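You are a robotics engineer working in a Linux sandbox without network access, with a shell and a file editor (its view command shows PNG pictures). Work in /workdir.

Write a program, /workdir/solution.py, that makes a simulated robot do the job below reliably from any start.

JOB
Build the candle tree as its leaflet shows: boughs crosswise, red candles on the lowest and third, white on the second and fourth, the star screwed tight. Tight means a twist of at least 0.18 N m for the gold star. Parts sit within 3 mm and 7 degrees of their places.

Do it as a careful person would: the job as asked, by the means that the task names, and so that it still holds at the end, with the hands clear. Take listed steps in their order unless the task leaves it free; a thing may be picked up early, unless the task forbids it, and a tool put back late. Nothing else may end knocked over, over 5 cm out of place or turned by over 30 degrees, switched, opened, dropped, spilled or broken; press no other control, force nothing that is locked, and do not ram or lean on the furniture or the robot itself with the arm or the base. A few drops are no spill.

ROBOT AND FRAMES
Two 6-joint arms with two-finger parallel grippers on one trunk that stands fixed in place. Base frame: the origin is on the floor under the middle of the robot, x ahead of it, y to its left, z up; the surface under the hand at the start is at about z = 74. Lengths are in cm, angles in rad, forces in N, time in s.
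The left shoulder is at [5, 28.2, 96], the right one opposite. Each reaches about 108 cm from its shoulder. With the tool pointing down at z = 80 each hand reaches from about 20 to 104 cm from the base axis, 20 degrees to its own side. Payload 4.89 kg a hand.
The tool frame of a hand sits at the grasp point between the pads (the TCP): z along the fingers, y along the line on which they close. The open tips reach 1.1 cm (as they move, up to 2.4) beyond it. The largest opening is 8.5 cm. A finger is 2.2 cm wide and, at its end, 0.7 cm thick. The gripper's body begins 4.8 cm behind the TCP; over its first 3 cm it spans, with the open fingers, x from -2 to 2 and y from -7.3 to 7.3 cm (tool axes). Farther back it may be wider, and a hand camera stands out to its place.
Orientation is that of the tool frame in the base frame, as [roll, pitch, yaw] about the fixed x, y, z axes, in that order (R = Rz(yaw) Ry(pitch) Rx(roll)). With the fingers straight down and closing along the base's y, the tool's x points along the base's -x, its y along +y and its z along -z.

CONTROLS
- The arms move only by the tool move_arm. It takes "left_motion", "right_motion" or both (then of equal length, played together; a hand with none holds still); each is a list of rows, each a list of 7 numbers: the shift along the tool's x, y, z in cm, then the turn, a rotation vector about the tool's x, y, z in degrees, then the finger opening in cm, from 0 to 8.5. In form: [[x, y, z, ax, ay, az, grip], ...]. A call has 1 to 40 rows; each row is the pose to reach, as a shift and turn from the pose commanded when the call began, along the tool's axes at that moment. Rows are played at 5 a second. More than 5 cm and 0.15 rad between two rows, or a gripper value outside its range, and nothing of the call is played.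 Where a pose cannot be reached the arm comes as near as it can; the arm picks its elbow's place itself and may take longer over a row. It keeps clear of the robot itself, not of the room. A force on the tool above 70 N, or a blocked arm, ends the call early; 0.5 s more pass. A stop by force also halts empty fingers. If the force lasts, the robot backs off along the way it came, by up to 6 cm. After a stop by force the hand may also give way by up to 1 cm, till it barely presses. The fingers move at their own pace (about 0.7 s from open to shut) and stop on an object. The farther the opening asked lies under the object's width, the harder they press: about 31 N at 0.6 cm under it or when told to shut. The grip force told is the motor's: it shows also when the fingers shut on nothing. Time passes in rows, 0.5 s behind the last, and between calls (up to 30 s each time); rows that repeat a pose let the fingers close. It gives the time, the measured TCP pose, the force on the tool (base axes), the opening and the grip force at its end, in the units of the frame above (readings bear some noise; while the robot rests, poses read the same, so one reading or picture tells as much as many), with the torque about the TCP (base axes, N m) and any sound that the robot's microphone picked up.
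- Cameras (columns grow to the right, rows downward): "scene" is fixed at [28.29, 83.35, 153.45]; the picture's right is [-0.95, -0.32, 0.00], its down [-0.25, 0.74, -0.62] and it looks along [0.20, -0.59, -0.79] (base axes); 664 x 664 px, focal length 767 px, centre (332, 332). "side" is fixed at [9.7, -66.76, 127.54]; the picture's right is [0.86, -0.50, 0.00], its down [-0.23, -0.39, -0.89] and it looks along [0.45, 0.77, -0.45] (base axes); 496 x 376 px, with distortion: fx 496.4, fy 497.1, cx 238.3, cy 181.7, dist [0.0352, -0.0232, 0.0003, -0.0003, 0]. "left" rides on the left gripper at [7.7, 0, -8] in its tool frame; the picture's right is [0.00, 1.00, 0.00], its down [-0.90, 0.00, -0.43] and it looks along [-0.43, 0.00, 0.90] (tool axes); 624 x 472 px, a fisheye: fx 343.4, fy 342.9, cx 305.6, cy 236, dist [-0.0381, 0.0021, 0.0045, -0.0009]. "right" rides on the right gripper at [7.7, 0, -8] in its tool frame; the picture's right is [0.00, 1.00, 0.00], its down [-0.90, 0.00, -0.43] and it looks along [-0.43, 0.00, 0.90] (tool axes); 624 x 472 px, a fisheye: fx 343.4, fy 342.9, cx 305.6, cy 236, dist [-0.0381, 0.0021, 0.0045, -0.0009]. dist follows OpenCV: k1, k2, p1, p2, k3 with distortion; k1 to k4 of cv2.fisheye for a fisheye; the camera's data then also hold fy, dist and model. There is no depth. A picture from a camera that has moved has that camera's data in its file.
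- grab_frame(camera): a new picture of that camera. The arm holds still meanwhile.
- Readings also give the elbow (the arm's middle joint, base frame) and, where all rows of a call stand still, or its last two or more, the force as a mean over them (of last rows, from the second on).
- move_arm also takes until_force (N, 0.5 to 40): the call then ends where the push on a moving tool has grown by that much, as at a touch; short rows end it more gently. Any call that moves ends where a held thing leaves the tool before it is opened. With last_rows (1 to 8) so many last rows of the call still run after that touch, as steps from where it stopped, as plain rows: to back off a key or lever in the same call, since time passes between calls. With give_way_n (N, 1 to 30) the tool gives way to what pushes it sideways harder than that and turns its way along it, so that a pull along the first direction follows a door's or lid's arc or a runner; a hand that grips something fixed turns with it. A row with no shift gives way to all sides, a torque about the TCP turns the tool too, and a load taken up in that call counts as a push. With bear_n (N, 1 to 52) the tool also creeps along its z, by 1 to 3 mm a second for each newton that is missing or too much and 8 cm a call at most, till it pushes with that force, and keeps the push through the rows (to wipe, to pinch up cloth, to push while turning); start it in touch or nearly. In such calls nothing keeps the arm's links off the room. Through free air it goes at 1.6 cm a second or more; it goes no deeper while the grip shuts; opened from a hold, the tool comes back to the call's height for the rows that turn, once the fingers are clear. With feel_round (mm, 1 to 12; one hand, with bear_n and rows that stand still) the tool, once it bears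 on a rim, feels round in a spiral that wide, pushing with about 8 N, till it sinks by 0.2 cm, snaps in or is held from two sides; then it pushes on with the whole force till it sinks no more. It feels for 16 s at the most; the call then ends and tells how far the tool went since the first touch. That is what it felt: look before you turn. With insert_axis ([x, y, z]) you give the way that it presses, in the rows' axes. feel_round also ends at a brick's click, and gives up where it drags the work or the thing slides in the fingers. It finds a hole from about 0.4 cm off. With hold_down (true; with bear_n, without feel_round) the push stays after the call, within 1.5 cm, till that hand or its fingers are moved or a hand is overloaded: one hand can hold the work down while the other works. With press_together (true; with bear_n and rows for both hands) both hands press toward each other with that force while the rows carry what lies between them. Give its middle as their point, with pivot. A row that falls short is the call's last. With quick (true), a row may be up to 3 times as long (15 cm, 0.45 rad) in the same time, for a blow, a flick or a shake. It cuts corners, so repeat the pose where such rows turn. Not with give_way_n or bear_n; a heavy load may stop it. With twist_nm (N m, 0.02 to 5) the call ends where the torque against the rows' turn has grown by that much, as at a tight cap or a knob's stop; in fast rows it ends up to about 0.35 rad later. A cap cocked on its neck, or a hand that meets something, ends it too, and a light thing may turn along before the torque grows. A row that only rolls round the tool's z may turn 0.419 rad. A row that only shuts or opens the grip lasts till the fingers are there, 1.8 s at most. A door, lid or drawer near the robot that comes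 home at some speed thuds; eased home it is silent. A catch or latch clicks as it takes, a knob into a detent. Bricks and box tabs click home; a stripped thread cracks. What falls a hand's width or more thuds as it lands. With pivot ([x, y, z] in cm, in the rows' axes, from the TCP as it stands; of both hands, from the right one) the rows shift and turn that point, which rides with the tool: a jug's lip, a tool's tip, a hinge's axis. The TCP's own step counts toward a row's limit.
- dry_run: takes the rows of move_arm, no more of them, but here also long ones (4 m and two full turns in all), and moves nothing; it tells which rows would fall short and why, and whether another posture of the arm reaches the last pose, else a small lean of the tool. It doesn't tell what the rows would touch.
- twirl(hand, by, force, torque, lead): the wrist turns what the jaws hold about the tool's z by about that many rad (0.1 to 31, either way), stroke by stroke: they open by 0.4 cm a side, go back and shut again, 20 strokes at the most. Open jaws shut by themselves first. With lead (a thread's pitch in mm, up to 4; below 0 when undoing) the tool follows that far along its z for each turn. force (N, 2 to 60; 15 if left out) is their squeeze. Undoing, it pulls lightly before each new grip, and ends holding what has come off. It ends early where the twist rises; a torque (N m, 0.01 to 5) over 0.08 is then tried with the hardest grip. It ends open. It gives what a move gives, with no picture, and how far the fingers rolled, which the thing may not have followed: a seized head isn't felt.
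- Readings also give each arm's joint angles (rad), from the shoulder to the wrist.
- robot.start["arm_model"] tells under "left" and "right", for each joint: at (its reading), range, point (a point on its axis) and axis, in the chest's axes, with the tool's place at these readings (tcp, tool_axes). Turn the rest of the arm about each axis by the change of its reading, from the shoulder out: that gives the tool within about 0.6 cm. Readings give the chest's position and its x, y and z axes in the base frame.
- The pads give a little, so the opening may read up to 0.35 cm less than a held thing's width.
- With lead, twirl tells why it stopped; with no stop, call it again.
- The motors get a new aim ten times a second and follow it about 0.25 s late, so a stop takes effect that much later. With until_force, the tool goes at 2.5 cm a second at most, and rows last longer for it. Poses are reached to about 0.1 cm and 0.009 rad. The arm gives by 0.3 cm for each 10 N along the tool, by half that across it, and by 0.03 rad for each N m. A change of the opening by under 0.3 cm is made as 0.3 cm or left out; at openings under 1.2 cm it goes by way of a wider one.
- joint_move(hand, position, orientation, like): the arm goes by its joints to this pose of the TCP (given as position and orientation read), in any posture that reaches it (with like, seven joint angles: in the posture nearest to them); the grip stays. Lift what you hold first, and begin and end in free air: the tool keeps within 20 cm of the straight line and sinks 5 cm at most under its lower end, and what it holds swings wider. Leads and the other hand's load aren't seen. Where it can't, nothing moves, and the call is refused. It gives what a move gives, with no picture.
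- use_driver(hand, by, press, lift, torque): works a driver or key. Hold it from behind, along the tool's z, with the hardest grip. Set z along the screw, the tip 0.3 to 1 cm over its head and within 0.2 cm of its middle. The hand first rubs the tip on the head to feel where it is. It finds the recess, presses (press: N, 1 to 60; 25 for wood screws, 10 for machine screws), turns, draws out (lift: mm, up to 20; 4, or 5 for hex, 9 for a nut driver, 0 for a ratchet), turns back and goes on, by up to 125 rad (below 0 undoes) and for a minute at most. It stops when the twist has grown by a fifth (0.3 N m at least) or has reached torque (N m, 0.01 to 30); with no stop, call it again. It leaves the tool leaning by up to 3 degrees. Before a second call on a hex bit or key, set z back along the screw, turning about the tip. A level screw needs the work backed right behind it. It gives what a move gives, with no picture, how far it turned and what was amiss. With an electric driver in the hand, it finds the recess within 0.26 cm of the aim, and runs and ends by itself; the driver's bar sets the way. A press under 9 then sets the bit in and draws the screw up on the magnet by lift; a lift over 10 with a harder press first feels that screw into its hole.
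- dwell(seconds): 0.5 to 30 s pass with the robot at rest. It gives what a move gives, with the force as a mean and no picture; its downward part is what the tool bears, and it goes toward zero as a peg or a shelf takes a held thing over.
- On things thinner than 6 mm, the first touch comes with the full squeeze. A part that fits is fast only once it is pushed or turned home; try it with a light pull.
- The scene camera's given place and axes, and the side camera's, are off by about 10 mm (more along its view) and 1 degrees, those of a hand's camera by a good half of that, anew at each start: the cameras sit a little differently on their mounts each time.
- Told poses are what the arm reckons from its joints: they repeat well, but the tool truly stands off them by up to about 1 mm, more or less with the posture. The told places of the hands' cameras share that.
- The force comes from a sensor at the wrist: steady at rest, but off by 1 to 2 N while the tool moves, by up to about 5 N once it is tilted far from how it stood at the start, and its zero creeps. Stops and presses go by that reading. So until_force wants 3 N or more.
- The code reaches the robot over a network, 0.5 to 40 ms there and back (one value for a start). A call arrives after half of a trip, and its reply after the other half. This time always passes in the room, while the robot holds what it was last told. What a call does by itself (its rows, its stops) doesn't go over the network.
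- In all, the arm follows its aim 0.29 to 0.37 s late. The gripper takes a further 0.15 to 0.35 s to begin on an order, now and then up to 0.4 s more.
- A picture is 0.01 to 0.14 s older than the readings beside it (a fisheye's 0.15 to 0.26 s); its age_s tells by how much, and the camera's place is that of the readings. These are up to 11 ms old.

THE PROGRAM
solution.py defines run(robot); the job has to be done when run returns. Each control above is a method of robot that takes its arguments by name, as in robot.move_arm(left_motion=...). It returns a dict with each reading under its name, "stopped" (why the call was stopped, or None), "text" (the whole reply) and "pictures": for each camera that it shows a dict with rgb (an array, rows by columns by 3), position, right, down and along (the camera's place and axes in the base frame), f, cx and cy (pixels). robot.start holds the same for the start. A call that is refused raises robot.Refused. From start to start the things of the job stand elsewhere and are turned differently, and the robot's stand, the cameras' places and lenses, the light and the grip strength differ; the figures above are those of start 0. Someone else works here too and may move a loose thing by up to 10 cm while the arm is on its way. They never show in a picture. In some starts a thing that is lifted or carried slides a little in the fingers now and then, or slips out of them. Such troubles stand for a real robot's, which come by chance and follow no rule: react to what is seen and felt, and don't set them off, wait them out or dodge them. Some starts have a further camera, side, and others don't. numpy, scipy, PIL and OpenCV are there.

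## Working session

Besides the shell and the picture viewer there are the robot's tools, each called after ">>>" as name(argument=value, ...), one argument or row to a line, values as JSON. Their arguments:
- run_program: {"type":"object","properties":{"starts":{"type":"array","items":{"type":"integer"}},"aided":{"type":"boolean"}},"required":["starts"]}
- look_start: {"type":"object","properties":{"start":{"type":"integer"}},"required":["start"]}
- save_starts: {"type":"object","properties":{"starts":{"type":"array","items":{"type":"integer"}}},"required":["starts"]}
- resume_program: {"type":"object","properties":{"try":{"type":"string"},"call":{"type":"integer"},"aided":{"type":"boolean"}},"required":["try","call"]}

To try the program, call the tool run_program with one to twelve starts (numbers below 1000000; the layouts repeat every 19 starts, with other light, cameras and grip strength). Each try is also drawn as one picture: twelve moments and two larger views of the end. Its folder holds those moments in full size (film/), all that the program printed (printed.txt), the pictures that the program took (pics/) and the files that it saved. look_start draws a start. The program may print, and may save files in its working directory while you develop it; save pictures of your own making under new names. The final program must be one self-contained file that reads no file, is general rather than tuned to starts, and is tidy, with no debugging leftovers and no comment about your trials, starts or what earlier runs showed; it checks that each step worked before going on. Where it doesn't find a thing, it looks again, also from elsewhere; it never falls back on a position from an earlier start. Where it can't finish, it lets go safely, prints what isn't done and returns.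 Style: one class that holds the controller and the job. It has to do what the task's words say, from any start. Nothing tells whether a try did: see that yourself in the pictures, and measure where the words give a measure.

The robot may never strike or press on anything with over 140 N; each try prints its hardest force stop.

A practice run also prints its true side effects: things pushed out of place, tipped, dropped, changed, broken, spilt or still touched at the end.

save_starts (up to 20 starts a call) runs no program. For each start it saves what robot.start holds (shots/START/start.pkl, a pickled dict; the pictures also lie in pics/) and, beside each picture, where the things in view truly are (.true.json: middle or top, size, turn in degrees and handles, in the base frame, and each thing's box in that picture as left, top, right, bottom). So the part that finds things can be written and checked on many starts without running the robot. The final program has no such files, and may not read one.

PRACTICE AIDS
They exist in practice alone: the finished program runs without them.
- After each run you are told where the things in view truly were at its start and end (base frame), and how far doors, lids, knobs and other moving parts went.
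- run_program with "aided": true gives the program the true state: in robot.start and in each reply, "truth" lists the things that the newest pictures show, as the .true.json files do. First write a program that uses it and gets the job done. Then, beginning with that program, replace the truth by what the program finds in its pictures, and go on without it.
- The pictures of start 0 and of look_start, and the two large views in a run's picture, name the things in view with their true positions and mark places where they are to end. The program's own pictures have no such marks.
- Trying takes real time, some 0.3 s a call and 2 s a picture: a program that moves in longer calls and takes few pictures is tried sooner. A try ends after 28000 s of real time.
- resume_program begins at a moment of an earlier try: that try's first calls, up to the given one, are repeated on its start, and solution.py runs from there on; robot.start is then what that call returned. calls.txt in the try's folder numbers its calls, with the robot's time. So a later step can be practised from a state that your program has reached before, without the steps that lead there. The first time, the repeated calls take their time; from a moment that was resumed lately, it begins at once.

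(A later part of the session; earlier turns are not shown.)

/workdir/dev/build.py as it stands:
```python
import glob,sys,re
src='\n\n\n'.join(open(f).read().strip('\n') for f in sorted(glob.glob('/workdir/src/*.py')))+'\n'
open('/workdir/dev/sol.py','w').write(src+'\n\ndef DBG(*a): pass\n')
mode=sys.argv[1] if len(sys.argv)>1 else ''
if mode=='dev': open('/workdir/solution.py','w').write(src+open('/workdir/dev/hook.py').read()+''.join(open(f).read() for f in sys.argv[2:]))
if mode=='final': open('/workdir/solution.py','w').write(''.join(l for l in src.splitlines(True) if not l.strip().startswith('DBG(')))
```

>>> run_program(
  starts=[68,69,70,71,72,73,74,75,76,77],
)

```text
start 68: the program ran to its end; ended at 895 s after 544 calls; force stops 0; side effects: tr bough3 is still touched; picture: runs/048_start68/film.png
truly, at the start (base frame, cm): red tree stand middle [63.8, 12.4, 85.5], turned 167.0 degrees; longest green bough middle [60.9, 49.9, 74.6], turned 2.0 degrees; red candle middle [63.2, 0.8, 77.3], turned 90.0 degrees; red candle middle [67.7, -3.7, 77.3], turned 90.0 degrees; wooden bead middle [51.4, 25.3, 75.2], turned 94.0 degrees; long green bough middle [57.6, 61.0, 74.6], turned -1.0 degrees; white candle middle [63.2, -8.2, 77.3], turned 90.0 degrees; white candle middle [67.7, -12.7, 77.3], turned 90.0 degrees; wooden bead middle [51.9, -3.2, 75.2], turned 141.0 degrees; middle green bough middle [54.9, 44.2, 74.6], turned -2.0 degrees; red candle middle [63.2, -12.7, 77.3], turned 90.0 degrees; red candle middle [67.7, 0.8, 77.3], turned 90.0 degrees; wooden bead middle [40.9, 9.5, 75.2], turned 104.0 degrees; short green bough middle [50.5, 55.8, 74.6], turned 1.0 degrees; white candle middle [63.2, -3.7, 77.3], turned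 90.0 degrees; white candle middle [67.7, -8.2, 77.3], turned 90.0 degrees
truly, at the end (base frame, cm): red tree stand middle [61.6, 13.4, 85.5], turned 165.0 degrees; longest green bough middle [61.5, 13.4, 77.8], turned -105.0 degrees; red candle middle [64.4, 24.4, 80.2], turned 75.0 degrees; red candle middle [59.6, 6.2, 87.6], turned 75.0 degrees; wooden bead middle [61.5, 13.4, 79.6], turned 61.0 degrees; long green bough middle [61.6, 13.3, 81.5], turned 165.0 degrees; white candle middle [70.7, 10.9, 83.9], turned -150.0 degrees; white candle middle [67.7, -12.8, 77.3], turned 90.0 degrees; wooden bead middle [61.6, 13.4, 87.0], turned 143.0 degrees; middle green bough middle [61.6, 13.3, 85.2], turned 75.0 degrees; red candle middle [63.6, 20.4, 87.6], turned 120.0 degrees; red candle middle [58.7, 2.3, 80.2], turned 30.0 degrees; wooden bead middle [40.9, 9.5, 75.2], turned 104.0 degrees; short green bough middle [61.4, 13.4, 101.1], turned 161.0 degrees; white candle middle [52.5, 15.8, 83.9], turned -150.0 degrees; white candle middle [67.7, -8.3, 77.3], turned 90.0 degrees
Trying again: the 14 cm bough slipped out of the fingers.
Trying again: the 14 cm bough does not go down the post.
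Trying again: there is no place to lay the 14 cm bough down.
Trying again: there is no place to lay the 14 cm bough down.
Trying again: there is no place to lay the 14 cm bough down.
Trying again: there is no place to lay the 14 cm bough down.
Trying again: there is no place to lay the 14 cm bough down.
Trying again: there is no place to lay the 14 cm bough down.
Trying again: there is no place to lay the 14 cm bough down.
Trying again: there is no place to lay the 14 cm bough down.
Trying again: there is no place to lay the 14 cm bough down.
Trying again: there is no place to lay the 14 cm bough down.
The job is not done: there is no place to lay the 14 cm bough down.
Not on the tree: 14 cm bough, 10 cm bough, star, white candle, white candle, bead, bead
Trying again: there is no place to lay the 14 cm bough down.
Trying again: there is no place to lay the 14 cm bough down.
Trying again: there is no place to lay the 14 cm bough down.
Trying again: there is no place to lay the 14 cm bough down.
Trying again: there is no place to lay the 14 cm bough down.
Trying again: there is no place to lay the 14 cm bough down.
Trying again: there is no place to lay the 14 cm bough down.
Trying again: there is no place to lay the 14 cm bough down.
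Trying again: there is no place to lay the 14 cm bough down.
Trying again: there is no place to lay the 14 cm bough down.
Trying again: there is no place to lay the 14 cm bough down.
Trying again: there is no place to lay the 14 cm bough down.
The right hand is not clear of the work: there is no place to lay the 14 cm bough down.

start 69: the program ran to its end; ended at 1402 s after 804 calls; force stops 0; side effects: none; picture: runs/048_start69/film.png
truly, at the start (base frame, cm): red tree stand middle [51.6, 13.7, 85.5], turned 58.0 degrees; longest green bough middle [57.3, 44.6, 74.6], turned 174.0 degrees; red candle middle [57.1, -12.8, 77.3], turned 93.0 degrees; red candle middle [61.8, -17.1, 77.3], turned 93.0 degrees; wooden bead middle [50.2, -12.8, 75.2], turned -9.0 degrees; long green bough middle [52.8, 51.5, 74.6], turned -4.0 degrees; white candle middle [57.6, -21.8, 77.3], turned 93.0 degrees; white candle middle [62.3, -26.1, 77.3], turned 93.0 degrees; wooden bead middle [62.2, 1.2, 75.2], turned -20.0 degrees; middle green bough middle [50.1, 32.9, 74.6], turned -38.0 degrees; red candle middle [57.8, -26.3, 77.3], turned 93.0 degrees; red candle middle [61.6, -12.6, 77.3], turned 93.0 degrees; wooden bead middle [49.6, 1.1, 75.2], turned 38.0 degrees; short green bough middle [64.8, 28.1, 74.6], turned -90.0 degrees; white candle middle [57.3, -17.3, 77.3], turned 93.0 degrees; white candle middle [62.1, -21.6, 77.3], turned 93.0 degrees
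truly, at the end (base frame, cm): red tree stand middle [51.6, 13.7, 85.5], turned 58.0 degrees; longest green bough middle [51.6, 13.7, 77.8], turned 149.0 degrees; red candle middle [61.3, 7.9, 80.2], turned -165.0 degrees; red candle middle [45.3, 17.6, 87.6], turned 149.0 degrees; wooden bead middle [51.6, 13.7, 87.0], turned 137.0 degrees; long green bough middle [51.6, 13.7, 81.5], turned -122.0 degrees; white candle middle [54.5, 18.3, 91.3], turned 122.0 degrees; white candle middle [46.7, 5.7, 83.9], turned 104.0 degrees; wooden bead middle [51.6, 13.7, 83.3], turned -69.0 degrees; middle green bough middle [51.6, 13.7, 85.2], turned -32.0 degrees; red candle middle [41.8, 19.5, 80.2], turned 154.0 degrees; red candle middle [57.9, 9.8, 87.6], turned 107.0 degrees; wooden bead middle [51.6, 13.7, 79.6], turned -97.0 degrees; short green bough middle [51.6, 13.7, 88.9], turned 58.0 degrees; white candle middle [56.5, 21.7, 83.9], turned 149.0 degrees; white candle middle [48.7, 9.1, 91.3], turned 153.0 degrees
The candle tree is built and its star is tight.

start 70: the program ran to its end; ended at 1417 s after 802 calls; force stops 0; side effects: none; picture: runs/048_start70/film.png
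truly, at the start (base frame, cm): red tree stand middle [56.6, 2.4, 85.5], turned -180.0 degrees; longest green bough middle [52.1, 40.1, 74.6], turned -2.0 degrees; red candle middle [50.6, -13.6, 77.3], turned 88.0 degrees; red candle middle [54.9, -18.2, 77.3], turned 88.0 degrees; wooden bead middle [46.5, -7.1, 75.2], turned -73.0 degrees; long green bough middle [47.7, 52.0, 74.6], turned 2.0 degrees; white candle middle [50.3, -22.6, 77.3], turned 88.0 degrees; white candle middle [54.7, -27.2, 77.3], turned 88.0 degrees; wooden bead middle [45.3, -1.1, 75.2], turned -158.0 degrees; middle green bough middle [43.8, 28.3, 74.6], turned -27.0 degrees; red candle middle [50.2, -27.1, 77.3], turned 88.0 degrees; red candle middle [55.1, -13.7, 77.3], turned 88.0 degrees; wooden bead middle [39.3, 4.2, 75.2], turned 44.0 degrees; short green bough middle [47.3, 46.7, 74.6], turned 1.0 degrees; white candle middle [50.4, -18.1, 77.3], turned 88.0 degrees; white candle middle [54.8, -22.7, 77.3], turned 88.0 degrees
truly, at the end (base frame, cm): red tree stand middle [56.6, 2.4, 85.5], turned -180.0 degrees; longest green bough middle [56.6, 2.4, 77.8], turned -90.0 degrees; red candle middle [56.7, -9.0, 80.2], turned 44.0 degrees; red candle middle [56.7, 9.8, 87.6], turned -2.0 degrees; wooden bead middle [56.6, 2.4, 83.3], turned -85.0 degrees; long green bough middle [56.6, 2.5, 81.5], turned 179.0 degrees; white candle middle [62.0, 2.3, 91.3], turned 117.0 degrees; white candle middle [66.0, 2.2, 83.9], turned 133.0 degrees; wooden bead middle [56.5, 2.4, 79.6], turned -144.0 degrees; middle green bough middle [56.6, 2.4, 85.2], turned 89.0 degrees; red candle middle [56.5, -5.0, 87.6], turned 179.0 degrees; red candle middle [56.5, 13.8, 80.2], turned 45.0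 degrees; wooden bead middle [56.6, 2.4, 87.0], turned 29.0 degrees; short green bough middle [56.6, 2.4, 88.9], turned 179.0 degrees; white candle middle [47.2, 2.7, 83.9], turned -47.0 degrees; white candle middle [51.2, 2.5, 91.3], turned 55.0 degrees
Trying again: the fingers missed the 14 cm bough.
The candle tree is built and its star is tight.

start 71: the program ran to its end; ended at 1351 s after 779 calls; force stops 0; side effects: none; picture: runs/048_start71/film.png
truly, at the start (base frame, cm): red tree stand middle [54.7, 15.8, 85.5], turned -136.0 degrees; longest green bough middle [53.8, 48.5, 74.6], turned -170.0 degrees; red candle middle [62.1, 0.3, 77.3], turned 85.0 degrees; red candle middle [66.2, -4.6, 77.3], turned 85.0 degrees; wooden bead middle [41.4, 5.3, 75.2], turned 121.0 degrees; long green bough middle [50.8, 60.5, 74.6], turned 0.0 degrees; white candle middle [61.4, -8.7, 77.3], turned 85.0 degrees; white candle middle [65.5, -13.6, 77.3], turned 85.0 degrees; wooden bead middle [52.6, -3.1, 75.2], turned -50.0 degrees; middle green bough middle [50.8, 35.3, 74.6], turned 175.0 degrees; red candle middle [61.0, -13.2, 77.3], turned 85.0 degrees; red candle middle [66.6, -0.1, 77.3], turned 85.0 degrees; wooden bead middle [54.5, -12.1, 75.2], turned -177.0 degrees; short green bough middle [53.0, 55.3, 74.6], turned 0.0 degrees; white candle middle [61.7, -4.2, 77.3], turned 85.0 degrees; white candle middle [65.8, -9.1, 77.3], turned 85.0 degrees
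truly, at the end (base frame, cm): red tree stand middle [54.7, 15.8, 85.5], turned -136.0 degrees; longest green bough middle [54.8, 15.8, 77.8], turned -135.0 degrees; red candle middle [46.7, 7.8, 80.2], turned -1.0 degrees; red candle middle [60.1, 21.0, 87.6], turned 42.0 degrees; wooden bead middle [54.7, 15.8, 79.6], turned 134.0 degrees; long green bough middle [54.8, 15.8, 81.5], turned -46.0 degrees; white candle middle [50.9, 19.7, 91.3], turned 70.0 degrees; white candle middle [48.2, 22.5, 83.9], turned 87.0 degrees; wooden bead middle [54.8, 15.8, 83.3], turned -157.0 degrees; middle green bough middle [54.7, 15.8, 85.2], turned 44.0 degrees; red candle middle [49.4, 10.7, 87.6], turned 39.0 degrees; red candle middle [62.8, 23.9, 80.2], turned -1.0 degrees; wooden bead middle [54.8, 15.8, 87.0], turned -179.0 degrees; short green bough middle [54.8, 15.8, 88.9], turned -45.0 degrees; white candle middle [61.4, 9.1, 83.9], turned 87.0 degrees; white candle middle [58.6, 12.0, 91.3], turned 69.0 degrees
Trying again: the 18 cm bough slipped out of the fingers.
The candle tree is built and its star is tight.

start 72: the program ran to its end; ended at 1324 s after 757 calls; force stops 0; side effects: none; picture: runs/048_start72/film.png
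truly, at the start (base frame, cm): red tree stand middle [34.8, 34.9, 85.5], turned 155.0 degrees; longest green bough middle [41.9, 53.6, 74.6], turned -1.0 degrees; red candle middle [48.1, 12.1, 77.3], turned 54.0 degrees; red candle middle [49.2, 5.8, 77.3], turned 54.0 degrees; wooden bead middle [31.8, -12.3, 75.2], turned -121.0 degrees; long green bough middle [44.1, 67.1, 74.6], turned -4.0 degrees; white candle middle [42.9, 4.8, 77.3], turned 54.0 degrees; white candle middle [43.9, -1.5, 77.3], turned 54.0 degrees; wooden bead middle [44.2, -8.2, 75.2], turned -81.0 degrees; middle green bough middle [46.4, 47.0, 74.6], turned 0.0 degrees; red candle middle [40.3, 1.1, 77.3], turned 54.0 degrees; red candle middle [51.8, 9.5, 77.3], turned 54.0 degrees; wooden bead middle [39.3, -11.9, 75.2], turned 0.0 degrees; short green bough middle [41.9, 59.8, 74.6], turned -1.0 degrees; white candle middle [45.5, 8.4, 77.3], turned 54.0 degrees; white candle middle [46.5, 2.2, 77.3], turned 54.0 degrees
truly, at the end (base frame, cm): red tree stand middle [34.7, 34.8, 85.5], turned 155.0 degrees; longest green bough middle [34.8, 34.9, 77.8], turned -24.0 degrees; red candle middle [41.4, 31.6, 87.6], turned 69.0 degrees; red candle middle [45.2, 30.2, 80.2], turned 108.0 degrees; wooden bead middle [34.7, 34.8, 87.0], turned 138.0 degrees; long green bough middle [34.8, 34.9, 81.5], turned 65.0 degrees; white candle middle [37.0, 39.7, 91.3], turned 140.0 degrees; white candle middle [32.5, 29.9, 91.3], turned 84.0 degrees; wooden bead middle [34.8, 34.8, 94.4], turned 74.0 degrees; middle green bough middle [34.8, 34.8, 85.2], turned 154.0 degrees; red candle middle [28.1, 38.1, 87.6], turned -48.0 degrees; red candle middle [24.4, 39.6, 80.2], turned 76.0 degrees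; wooden bead middle [34.7, 34.8, 90.7], turned -102.0 degrees; short green bough middle [34.8, 34.8, 88.9], turned 65.0 degrees; white candle middle [38.7, 43.4, 83.9], turned 18.0 degrees; white candle middle [30.8, 26.3, 83.9], turned 65.0 degrees
The candle tree is built and its star is tight.

start 73: the program ran to its end; ended at 1389 s after 837 calls; force stops 0; side effects: none; picture: runs/048_start73/film.png
truly, at the start (base frame, cm): red tree stand middle [53.6, 10.6, 85.5], turned -2.0 degrees; longest green bough middle [56.2, 38.3, 74.6], turned -4.0 degrees; red candle middle [50.2, -19.2, 77.3], turned 119.0 degrees; red candle middle [56.3, -21.0, 77.3], turned 119.0 degrees; wooden bead middle [43.6, -32.8, 75.2], turned 160.0 degrees; long green bough middle [42.6, 45.6, 74.6], turned 4.0 degrees; white candle middle [54.6, -27.1, 77.3], turned 119.0 degrees; white candle middle [60.7, -28.8, 77.3], turned 119.0 degrees; wooden bead middle [75.5, -21.2, 75.2], turned 131.0 degrees; middle green bough middle [64.3, 22.1, 74.6], turned -92.0 degrees; red candle middle [56.8, -31.0, 77.3], turned 119.0 degrees; red candle middle [54.2, -17.0, 77.3], turned 119.0 degrees; wooden bead middle [52.3, -0.9, 75.2], turned -41.0 degrees; short green bough middle [42.0, 11.7, 74.6], turned -88.0 degrees; white candle middle [52.4, -23.1, 77.3], turned 119.0 degrees; white candle middle [58.5, -24.9, 77.3], turned 119.0 degrees
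truly, at the end (base frame, cm): red tree stand middle [53.6, 10.6, 85.5], turned -2.0 degrees; longest green bough middle [53.6, 10.6, 77.8], turned 88.0 degrees; red candle middle [53.9, 18.0, 87.6], turned -170.0 degrees; red candle middle [53.4, 3.2, 87.6], turned 152.0 degrees; wooden bead middle [53.6, 10.6, 94.4], turned -113.0 degrees; long green bough middle [53.6, 10.6, 81.5], turned 178.0 degrees; white candle middle [48.2, 10.9, 91.3], turned 173.0 degrees; white candle middle [44.2, 10.9, 83.9], turned -125.0 degrees; wooden bead middle [53.6, 10.6, 87.0], turned 70.0 degrees; middle green bough middle [53.6, 10.6, 85.2], turned 88.0 degrees; red candle middle [53.3, -0.8, 80.2], turned 133.0 degrees; red candle middle [54.0, 22.0, 80.2], turned 133.0 degrees; wooden bead middle [53.6, 10.6, 90.7], turned -18.0 degrees; short green bough middle [53.6, 10.6, 88.9], turned -2.0 degrees; white candle middle [59.0, 10.4, 91.3], turned 146.0 degrees; white candle middle [63.0, 10.3, 83.9], turned 88.0 degrees
Trying again: the 18 cm bough is not where it was.
The candle tree is built and its star is tight.

start 74: the program ran to its end; ended at 1446 s after 823 calls; force stops 0; side effects: none; picture: runs/048_start74/film.png
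truly, at the start (base frame, cm): red tree stand middle [56.8, 7.2, 85.5], turned -75.0 degrees; longest green bough middle [50.2, 34.9, 74.6], turned -15.0 degrees; red candle middle [55.2, -6.5, 77.3], turned 102.0 degrees; red candle middle [60.6, -9.9, 77.3], turned 102.0 degrees; wooden bead middle [43.3, 5.8, 75.2], turned -18.0 degrees; long green bough middle [47.5, 52.8, 74.6], turned 175.0 degrees; white candle middle [57.1, -15.3, 77.3], turned 102.0 degrees; white candle middle [62.5, -18.7, 77.3], turned 102.0 degrees; wooden bead middle [39.3, -8.8, 75.2], turned 22.0 degrees; middle green bough middle [53.7, 21.6, 74.6], turned -14.0 degrees; red candle middle [58.1, -19.7, 77.3], turned 102.0 degrees; red candle middle [59.6, -5.5, 77.3], turned 102.0 degrees; wooden bead middle [67.8, -29.4, 75.2], turned -152.0 degrees; short green bough middle [39.8, 44.3, 74.6], turned -174.0 degrees; white candle middle [56.2, -10.9, 77.3], turned 102.0 degrees; white candle middle [61.5, -14.3, 77.3], turned 102.0 degrees
truly, at the end (base frame, cm): red tree stand middle [58.6, 9.8, 85.5], turned -72.0 degrees; longest green bough middle [58.7, 9.8, 77.8], turned 109.0 degrees; red candle middle [62.3, -1.0, 80.2], turned 166.0 degrees; red candle middle [56.5, 16.9, 87.6], turned 117.0 degrees; wooden bead middle [58.7, 9.9, 79.6], turned -120.0 degrees; long green bough middle [58.7, 9.8, 81.5], turned 18.0 degrees; white candle middle [67.7, 12.7, 83.9], turned 104.0 degrees; white candle middle [53.5, 8.1, 91.3], turned 152.0 degrees; wooden bead middle [58.6, 9.9, 90.7], turned 147.0 degrees; middle green bough middle [58.6, 9.8, 85.2], turned -73.0 degrees; red candle middle [60.8, 2.7, 87.6], turned 74.0 degrees; red candle middle [55.0, 20.7, 80.2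], turned 104.0 degrees; wooden bead middle [58.6, 9.8, 83.3], turned -57.0 degrees; short green bough middle [58.6, 9.8, 88.9], turned 18.0 degrees; white candle middle [49.7, 7.0, 83.9], turned 59.0 degrees; white candle middle [63.8, 11.5, 91.3], turned 91.0 degrees
Trying again: the stand is not where it was.
The candle tree is built and its star is tight.

start 75: the program ran to its end; ended at 1393 s after 798 calls; force stops 0; side effects: none; picture: runs/048_start75/film.png
truly, at the start (base frame, cm): red tree stand middle [52.7, 9.0, 85.5], turned 2.0 degrees; longest green bough middle [62.3, 30.9, 74.6], turned 88.0 degrees; red candle middle [57.7, -8.6, 77.3], turned 96.0 degrees; red candle middle [62.6, -12.6, 77.3], turned 96.0 degrees; wooden bead middle [53.7, -28.6, 75.2], turned -106.0 degrees; long green bough middle [42.3, 51.9, 74.6], turned -2.0 degrees; white candle middle [58.6, -17.5, 77.3], turned 96.0 degrees; white candle middle [63.6, -21.5, 77.3], turned 96.0 degrees; wooden bead middle [43.6, -20.3, 75.2], turned 138.0 degrees; middle green bough middle [36.9, 2.4, 74.6], turned -75.0 degrees; red candle middle [59.1, -22.0, 77.3], turned 96.0 degrees; red candle middle [62.2, -8.1, 77.3], turned 96.0 degrees; wooden bead middle [50.9, -4.5, 75.2], turned 2.0 degrees; short green bough middle [46.1, 39.6, 74.6], turned 9.0 degrees; white candle middle [58.2, -13.0, 77.3], turned 96.0 degrees; white candle middle [63.1, -17.0, 77.3], turned 96.0 degrees
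truly, at the end (base frame, cm): red tree stand middle [52.7, 9.0, 85.5], turned 1.0 degrees; longest green bough middle [52.7, 8.9, 77.8], turned -88.0 degrees; red candle middle [52.4, 20.3, 80.2], turned 138.0 degrees; red candle middle [52.9, 1.5, 87.6], turned 95.0 degrees; wooden bead middle [52.7, 8.9, 94.4], turned -105.0 degrees; long green bough middle [52.8, 8.9, 81.5], turned -179.0 degrees; white candle middle [43.4, 8.7, 83.9], turned 50.0 degrees; white candle middle [47.3, 8.9, 91.3], turned 136.0 degrees; wooden bead middle [52.7, 9.0, 87.0], turned -143.0 degrees; middle green bough middle [52.7, 8.9, 85.2], turned 91.0 degrees; red candle middle [52.5, 16.4, 87.6], turned 53.0 degrees; red candle middle [53.0, -2.4, 80.2], turned 137.0 degrees; wooden bead middle [52.8, 8.9, 79.6], turned 16.0 degrees; short green bough middle [52.8, 8.9, 88.9], turned 0.0 degrees; white candle middle [62.2, 9.1, 83.9], turned 54.0 degrees; white candle middle [58.2, 9.0, 91.3], turned 68.0 degrees
The candle tree is built and its star is tight.

start 76: the program ran to its end; ended at 1291 s after 752 calls; force stops 0; side effects: none; picture: runs/048_start76/film.png
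truly, at the start (base frame, cm): red tree stand middle [50.3, 9.1, 85.5], turned 103.0 degrees; longest green bough middle [54.9, 44.5, 74.6], turned 3.0 degrees; red candle middle [64.8, -1.9, 77.3], turned 87.0 degrees; red candle middle [69.0, -6.6, 77.3], turned 87.0 degrees; wooden bead middle [56.3, 23.1, 75.2], turned 64.0 degrees; long green bough middle [50.7, 56.7, 74.6], turned -4.0 degrees; white candle middle [64.3, -10.9, 77.3], turned 87.0 degrees; white candle middle [68.5, -15.6, 77.3], turned 87.0 degrees; wooden bead middle [38.4, -16.8, 75.2], turned 76.0 degrees; middle green bough middle [62.6, 32.1, 74.6], turned -9.0 degrees; red candle middle [64.0, -15.4, 77.3], turned 87.0 degrees; red candle middle [69.3, -2.1, 77.3], turned 87.0 degrees; wooden bead middle [79.0, -14.2, 75.2], turned -139.0 degrees; short green bough middle [64.3, 50.5, 74.6], turned 0.0 degrees; white candle middle [64.5, -6.4, 77.3], turned 87.0 degrees; white candle middle [68.8, -11.1, 77.3], turned 87.0 degrees
truly, at the end (base frame, cm): red tree stand middle [50.3, 9.1, 85.5], turned 103.0 degrees; longest green bough middle [50.3, 9.1, 77.8], turned -77.0 degrees; red candle middle [47.8, 20.2, 80.2], turned 98.0 degrees; red candle middle [48.7, 16.4, 87.6], turned 12.0 degrees; wooden bead middle [50.4, 9.1, 79.6], turned 158.0 degrees; long green bough middle [50.4, 9.1, 81.5], turned -167.0 degrees; white candle middle [55.6, 10.3, 91.3], turned 66.0 degrees; white candle middle [59.5, 11.1, 83.9], turned 98.0 degrees; wooden bead middle [50.3, 9.1, 87.0], turned -168.0 degrees; middle green bough middle [50.3, 9.1, 85.2], turned -77.0 degrees; red candle middle [52.9, -2.0, 80.2], turned 57.0 degrees; red candle middle [52.0, 1.9, 87.6], turned 52.0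 degrees; wooden bead middle [50.3, 9.1, 90.7], turned -158.0 degrees; short green bough middle [50.3, 9.1, 88.9], turned 13.0 degrees; white candle middle [41.2, 7.0, 83.9], turned -34.0 degrees; white candle middle [45.1, 7.9, 91.3], turned 69.0 degrees
The candle tree is built and its star is tight.

start 77: the program ran to its end; ended at 1326 s after 767 calls; force stops 0; side effects: none; picture: runs/048_start77/film.png
truly, at the start (base frame, cm): red tree stand middle [45.4, 18.3, 85.5], turned 96.0 degrees; longest green bough middle [47.0, 49.3, 74.6], turned 5.0 degrees; red candle middle [58.2, 0.8, 77.3], turned 90.0 degrees; red candle middle [62.7, -3.7, 77.3], turned 90.0 degrees; wooden bead middle [52.0, -13.5, 75.2], turned 12.0 degrees; long green bough middle [44.2, 62.2, 74.6], turned 168.0 degrees; white candle middle [58.2, -8.2, 77.3], turned 90.0 degrees; white candle middle [62.7, -12.7, 77.3], turned 90.0 degrees; wooden bead middle [43.7, -0.4, 75.2], turned -51.0 degrees; middle green bough middle [61.2, 27.5, 74.6], turned -68.0 degrees; red candle middle [58.2, -12.7, 77.3], turned 90.0 degrees; red candle middle [62.7, 0.8, 77.3], turned 90.0 degrees; wooden bead middle [43.1, 5.6, 75.2], turned -6.0 degrees; short green bough middle [50.1, 55.3, 74.6], turned 0.0 degrees; white candle middle [58.2, -3.7, 77.3], turned 90.0 degrees; white candle middle [62.7, -8.2, 77.3], turned 90.0 degrees
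truly, at the end (base frame, cm): red tree stand middle [45.3, 18.3, 85.5], turned 96.0 degrees; longest green bough middle [45.4, 18.3, 77.8], turned 96.0 degrees; red candle middle [44.1, 29.7, 80.2], turned 52.0 degrees; red candle middle [46.1, 11.0, 87.6], turned 95.0 degrees; wooden bead middle [45.3, 18.3, 87.0], turned 109.0 degrees; long green bough middle [45.4, 18.3, 81.5], turned 6.0 degrees; white candle middle [40.0, 17.7, 91.3], turned 95.0 degrees; white candle middle [36.0, 17.2, 83.9], turned 52.0 degrees; wooden bead middle [45.4, 18.3, 83.3], turned 14.0 degrees; middle green bough middle [45.3, 18.3, 85.2], turned -84.0 degrees; red candle middle [46.6, 7.0, 80.2], turned 141.0 degrees; red candle middle [44.6, 25.7, 87.6], turned 6.0 degrees; wooden bead middle [45.3, 18.4, 90.7], turned 29.0 degrees; short green bough middle [45.3, 18.3, 88.9], turned -174.0 degrees; white candle middle [54.7, 19.3, 83.9], turned 6.0 degrees; white candle middle [50.7, 18.9, 91.3], turned 65.0 degrees
The candle tree is built and its star is tight.
```

View /workdir/runs/048_start68/film.png

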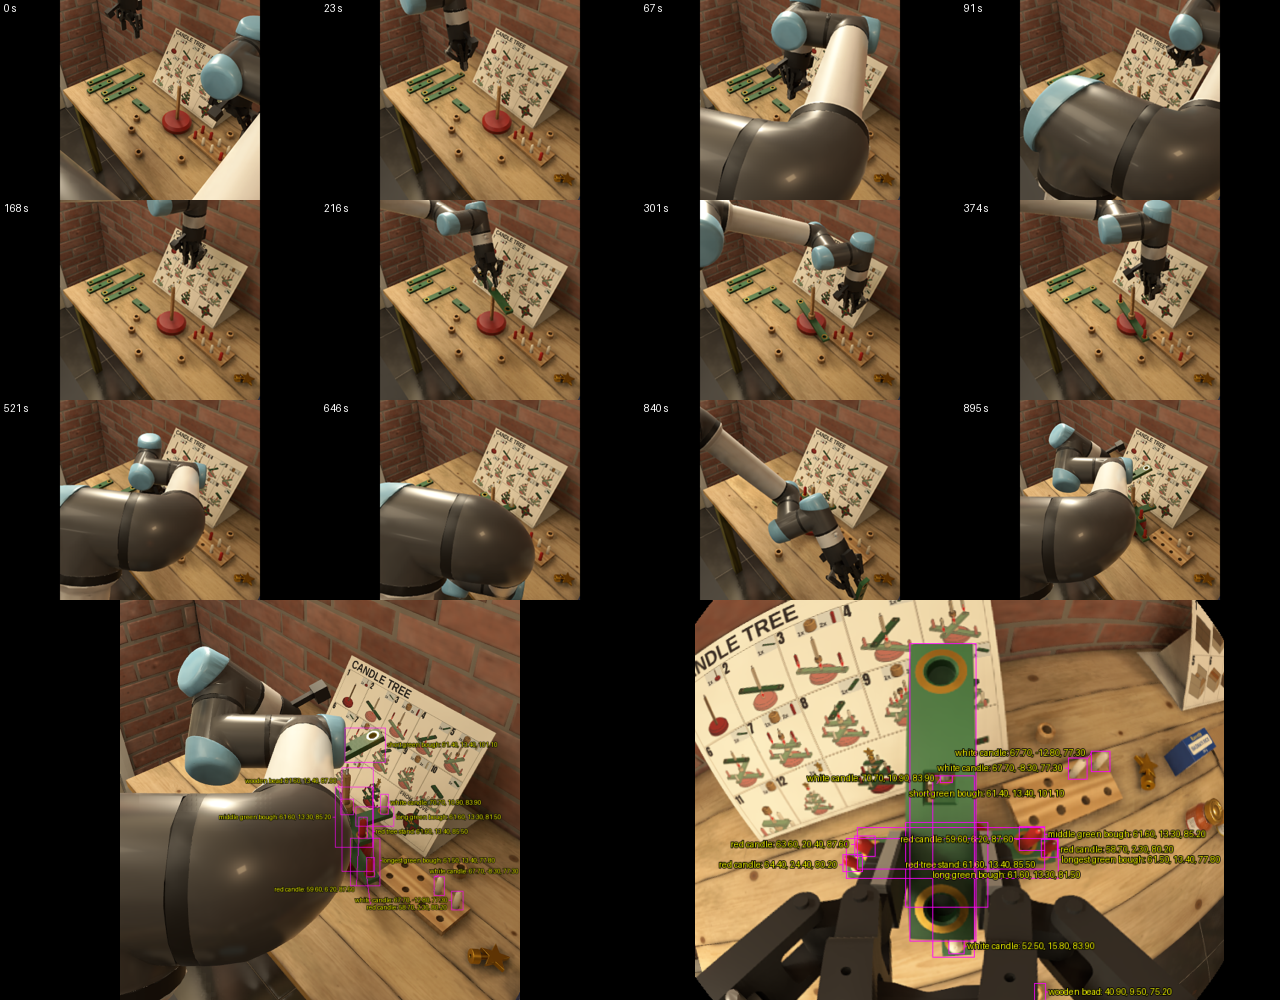

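```bash
cd /workdir && ls runs/048_start68 && tail -90 runs/048_start68/calls.txt | cut -c1-230; cat dev/picsof.py; cat dev/resume.py; cat dev/hook.py
```

```text
calls.txt
film
film.png
pics
printed.txt
solution.py
455 752.7 s grab_frame
456 754.0 s move_arm
457 756.2 s move_arm
458 757.2 s dwell
459 757.2 s grab_frame
460 758.7 s move_arm
461 760.3 s move_arm
462 761.3 s dwell
463 761.3 s grab_frame
464 761.5 s dry_run
465 763.1 s move_arm
466 769.7 s move_arm
467 770.7 s dwell
468 770.7 s grab_frame
469 771.9 s move_arm
470 775.1 s move_arm
471 776.1 s dwell
472 776.1 s grab_frame
473 778.9 s move_arm
474 780.5 s move_arm
475 782.7 s move_arm
476 782.8 s dry_run
477 786.3 s move_arm
478 788.0 s move_arm
479 794.6 s move_arm
480 795.6 s dwell
481 795.6 s grab_frame
482 797.1 s move_arm
483 798.1 s dwell
484 798.1 s grab_frame
485 799.8 s move_arm
486 800.8 s dwell
487 800.8 s grab_frame
488 802.2 s move_arm
489 803.2 s dwell
490 803.2 s grab_frame
491 804.9 s move_arm
492 805.9 s dwell
493 805.9 s grab_frame
494 807.6 s move_arm
495 808.6 s dwell
496 808.6 s grab_frame
497 810.0 s move_arm
498 811.0 s dwell
499 811.0 s grab_frame
500 816.5 s dry_run
501 820.3 s move_arm
502 821.3 s dwell
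503 821.3 s grab_frame
504 822.4 s move_arm
505 825.4 s move_arm
506 826.5 s dwell
507 826.5 s grab_frame
508 829.0 s move_arm
509 830.6 s move_arm
510 832.6 s move_arm
511 840.0 s move_arm
512 841.0 s dwell
513 841.0 s grab_frame
514 846.3 s move_arm
515 847.3 s dwell
516 847.3 s grab_frame
517 851.2 s move_arm
518 852.2 s dwell
519 852.2 s grab_frame
520 854.2 s move_arm
521 855.9 s move_arm
522 857.3 s move_arm
523 859.3 s move_arm
524 864.3 s move_arm
525 864.4 s dry_run
526 870.6 s move_arm
527 871.6 s dwell
528 871.6 s grab_frame
529 873.7 s move_arm
530 874.7 s dwell
531 874.7 s grab_frame
532 876.7 s move_arm
533 879.7 s move_arm
534 880.9 s move_arm
535 882.8 s move_arm
536 883.8 s move_arm
537 885.0 s move_arm
538 886.5 s move_arm
539 887.5 s move_arm
540 888.7 s move_arm
541 890.6 s move_arm
542 891.6 s move_arm
543 892.9 s move_arm
544 895.5 s move_arm
import sys,glob,cv2,numpy as np,os
run,a,b=sys.argv[1],int(sys.argv[2]),int(sys.argv[3])
d='/workdir/runs/'+run
calls=[int(l.split()[0]) for l in open(d+'/calls.txt') if 'grab_frame' in l]
pics=sorted([p for p in glob.glob(d+'/pics/*.png') if not os.path.basename(p).startswith('000')],key=lambda p:int(os.path.basename(p).split('_')[0]))
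print(len(calls),len(pics))
ims=[]
for c,p in zip(calls,pics):
    if a<=c<=b:
        im=cv2.imread(p); cv2.putText(im,f'c{c} {os.path.basename(p)}',(10,25),0,0.8,(0,255,255),2); ims.append(im)
n=int(sys.argv[4]) if len(sys.argv)>4 else 3
while len(ims)%n: ims.append(ims[0]*0)
cv2.imwrite('/tmp/m.png',np.vstack([np.hstack(ims[i:i+n]) for i in range(0,len(ims),n)]))
"""usage: resume.py snapfile [extra.py...]  -> solution.py that goes on from that snapshot"""
import sys,zlib,base64,os
blob=base64.b64encode(zlib.compress(open(sys.argv[1],'rb').read(),9)).decode()
open('/workdir/dev/_r.py','w').write('''
import zlib, base64
_S = pickle.loads(zlib.decompress(base64.b64decode("%s")))
def _prepare(self):
    pool = [self.stand] + self.loose; _S.pop('setbacks', 0); _S.pop('arms', 0)
    for k, v in _S.items():
        if isinstance(v, list):
            parts = []
            for name, pose, seen, host, seat in v:
                p = pool.pop([q.name for q in pool].index(name)); p.pose, p.last_seen, p.host, p.seat = pose, seen, host, seat; parts.append(p)
            setattr(self, k, parts)
        elif isinstance(v, np.ndarray): setattr(self, k, v.astype(getattr(self, k).dtype))
        elif v is not None: setattr(self, k, v)
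    for p in self.tree + self.loose: p.host = p.host and [q for q in self.tree if q.name == p.host][0]
    _L.done = list(self.tree[1:]); _L.job = self
    if "_tamper" in globals(): _tamper(self)
    return True
TreeBuilder.prepare = _prepare
_add = TreeBuilder.add
TreeBuilder.add = lambda self, *a: _L.done.pop(0) if _L.done else _add(self, *a)
''' % blob)
os.system('cd /workdir && python dev/build.py dev dev/_r.py '+' '.join(sys.argv[2:]))


# ======== development hook ========
import pickle, time, traceback
np.set_printoptions(precision=2, suppress=True, linewidth=220, legacy="1.25")
_L = Record(out=[], views=[], fits=[], t0=time.process_time(), calls=0, job=None)
def _p(*a): _L.out.append(" ".join(f"{x:.2f}" if isinstance(x, (float, np.floating)) else str(x) for x in a))
def _true(job, point, kind=""):
    T = [t for t in job.reading.get("truth", []) if kind in t["name"]]
    if not T: return None
    t = min(T, key=lambda t: norm(np.array(t["centre"]) - (0, 0, 74) - point))
    d = point - t["centre"] + (0, 0, 74)
    return (d, t["yaw"], t["tilt"]) if norm(d) < 3 else None
def _plain(v):
    if isinstance(v, list): return [(p.name, p.pose, p.last_seen, p.host and p.host.name, p.seat) for p in v]
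    return v.astype(np.float16) if isinstance(v, np.ndarray) else None if isinstance(v, Record) else v
class _Counted:
    def __init__(self, robot): self._robot = robot
    def __getattr__(self, name):
        thing = getattr(self._robot, name)
        if name in ("start", "Refused"): return thing
        def call(**k):
            _L.calls += 1
            return thing(**k)
        return call
def _pack(v):
    if isinstance(v, dict): return v
    d = {k: x for k, x in vars(v).items() if k not in ("maps", "free", "rgb", "loads")}
    d["jpg"] = cv2.imencode(".jpg", v.rgb, [cv2.IMWRITE_JPEG_QUALITY, 97, cv2.IMWRITE_JPEG_SAMPLING_FACTOR, cv2.IMWRITE_JPEG_SAMPLING_FACTOR_444])[1].tobytes(); d["loads"] = [(o.name, o.pose) for o in v.loads]
    return d
def DBG(tag, *a):
    if tag in ("added", "stock"): open("log.txt", "w").write("\n".join(_L.out) + "\n")
    if tag == "move":
        job, hand, goal, err, opt = a; r = job.reading; _L.job = job
        heard = [l for l in r["text"].split("\n") if "heard" in l]
        _p("    mv", hand[0], f"t{r['clock']:.0f} c{_L.calls}", goal[:3, 3], "e", err, "F", r[hand + "_ft_force"], "w", r[hand + "_width"], str(r["stopped"] or "")[:40], *heard)
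        if heard: _p("HEARD", *heard)
    elif tag == "look":
        job, v = a; v.number = len(_L.views); v.truth = job.reading.get("truth"); _L.views.append(v); _p("    look", v.number)
        if v.number > 50 and v.number % 10 == 0: _L.views[:-5] = [_pack(w) for w in _L.views[:-5]]
    elif tag == "fit":
        part, pose, views, res, others, floor = a
        if len(views) <= 3:
            _L.fits.append((part.name, pose, [v.number for v in views], res, [(o.name, o.pose) for o in others], floor))
            _p("    fit", len(_L.fits) - 1, part.name, [v.number for v in views], as_vector(inv(pose) @ res.pose), res.score, res.marks)
    elif tag in ("cand", "bough"): _p("    " + tag, *a)
    elif tag == "  twist": _p(tag, *a[:2], _true(a[2], middle(a[2].stand), "stand"))
    elif tag == "dry":
        if "in reach" not in a[0]: _p("dry", a[0][:200])
    elif tag == "tree":
        job, r = a; t = _true(job, middle(placed(job.stand, r.pose)), "stand")
        _p("  tree", (r.pose - job.stand.pose)[:2, 3], r.score, "true", t and t[0][:2])
    elif tag == "stock":
        job, scene = a
        _p("stock", [p.name for p in job.missing()], f"cpu {time.process_time() - _L.t0:.0f}")
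        for p in job.things(): _p("    ", p.name, middle(p), round(lean(p.pose)), _true(job, middle(p)))
        f = lambda H: np.where((H < 0)[..., None], 90, cv2.applyColorMap(np.uint8(np.sqrt(np.clip(H, 0, 30) / 30) * 255), cv2.COLORMAP_TURBO))
        cv2.imwrite(f"map{len(_L.views)}.png", np.vstack([f(scene.measured), f(job.maps()[..., 0])]))
    elif tag == "post":
        job, = a; t = _true(job, middle(job.stand), "stand"); _p("post", job.stand.pose[:2, 3], bearing(job.stand.pose[:, 0]), t and (t[0], round(wrap(bearing(job.stand.pose[:, 0]) - t[1], 90), 1)))
    elif tag == "closed":
        job, hand, part = a; _p("closed", part.name, _true(job, middle(part)), job.force(hand), job.reading[hand + "_finger_force"])
    elif tag == "held":
        job, hand, d, res = a; _p("held", d, res.score, "true", _true(job, middle(placed(job.held[hand].part, res.pose))))
    elif tag == "planted":
        job, hand = a[:2]; _p("planted", *a[2:], [t["tilt"] for t in job.reading.get("truth", []) if "bough" in t["name"]])
    elif tag == "added":
        job, part = a; pickle.dump({k: _plain(v) for k, v in vars(job).items() if k not in ("robot", "reading", "setbacks", "boughs", "candles")}, open(f"snap{len(job.tree) - 1}_{_L.calls}.pkl", "wb")); _p("ADDED", part.name, _true(job, middle(part), part.kind), "stand", _true(job, middle(job.stand), "stand"), f"t {job.reading['clock']:.0f} cpu {time.process_time() - _L.t0:.0f}")
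    else: _p(tag, *a)
_run, _print = run, print
def print(*a): _print(*a); _p("PRINT", *a)
def run(robot):
    try: _run(_Counted(robot))
    except Exception: print(traceback.format_exc()[-1500:])
    import resource; _p("MEM", resource.getrusage(0).ru_maxrss // 1024)
    open("log.txt", "w").write("\n".join(_L.out) + "\n")
    V = [_pack(v) for v in _L.views]
    j = _L.job
    pickle.dump(dict(views=V, fits=_L.fits, relief=j.relief.astype(np.float16), clutter=j.clutter.astype(np.float16), tree=[(p.name, p.pose) for p in j.tree], loose=[(p.name, p.pose) for p in j.loose]), open("dbg.pkl", "wb"))
```

```bash
cd /workdir && python dev/picsof.py 048_start68 500 544 && ls runs/048_start68/pics | tail -16; ls runs/048_start68/film
```

```text
115 115
547_left.json
547_left.png
551_left.json
551_left.png
555_left.json
555_left.png
562_left.json
562_left.png
565_right.json
565_right.png
568_right.json
568_right.png
577_right.json
577_right.png
580_right.json
580_right.png
00_0s.png
01_23s.png
02_67s.png
03_91s.png
04_168s.png
05_216s.png
06_301s.png
07_374s.png
08_521s.png
09_646s.png
10_840s.png
11_895s.png
```

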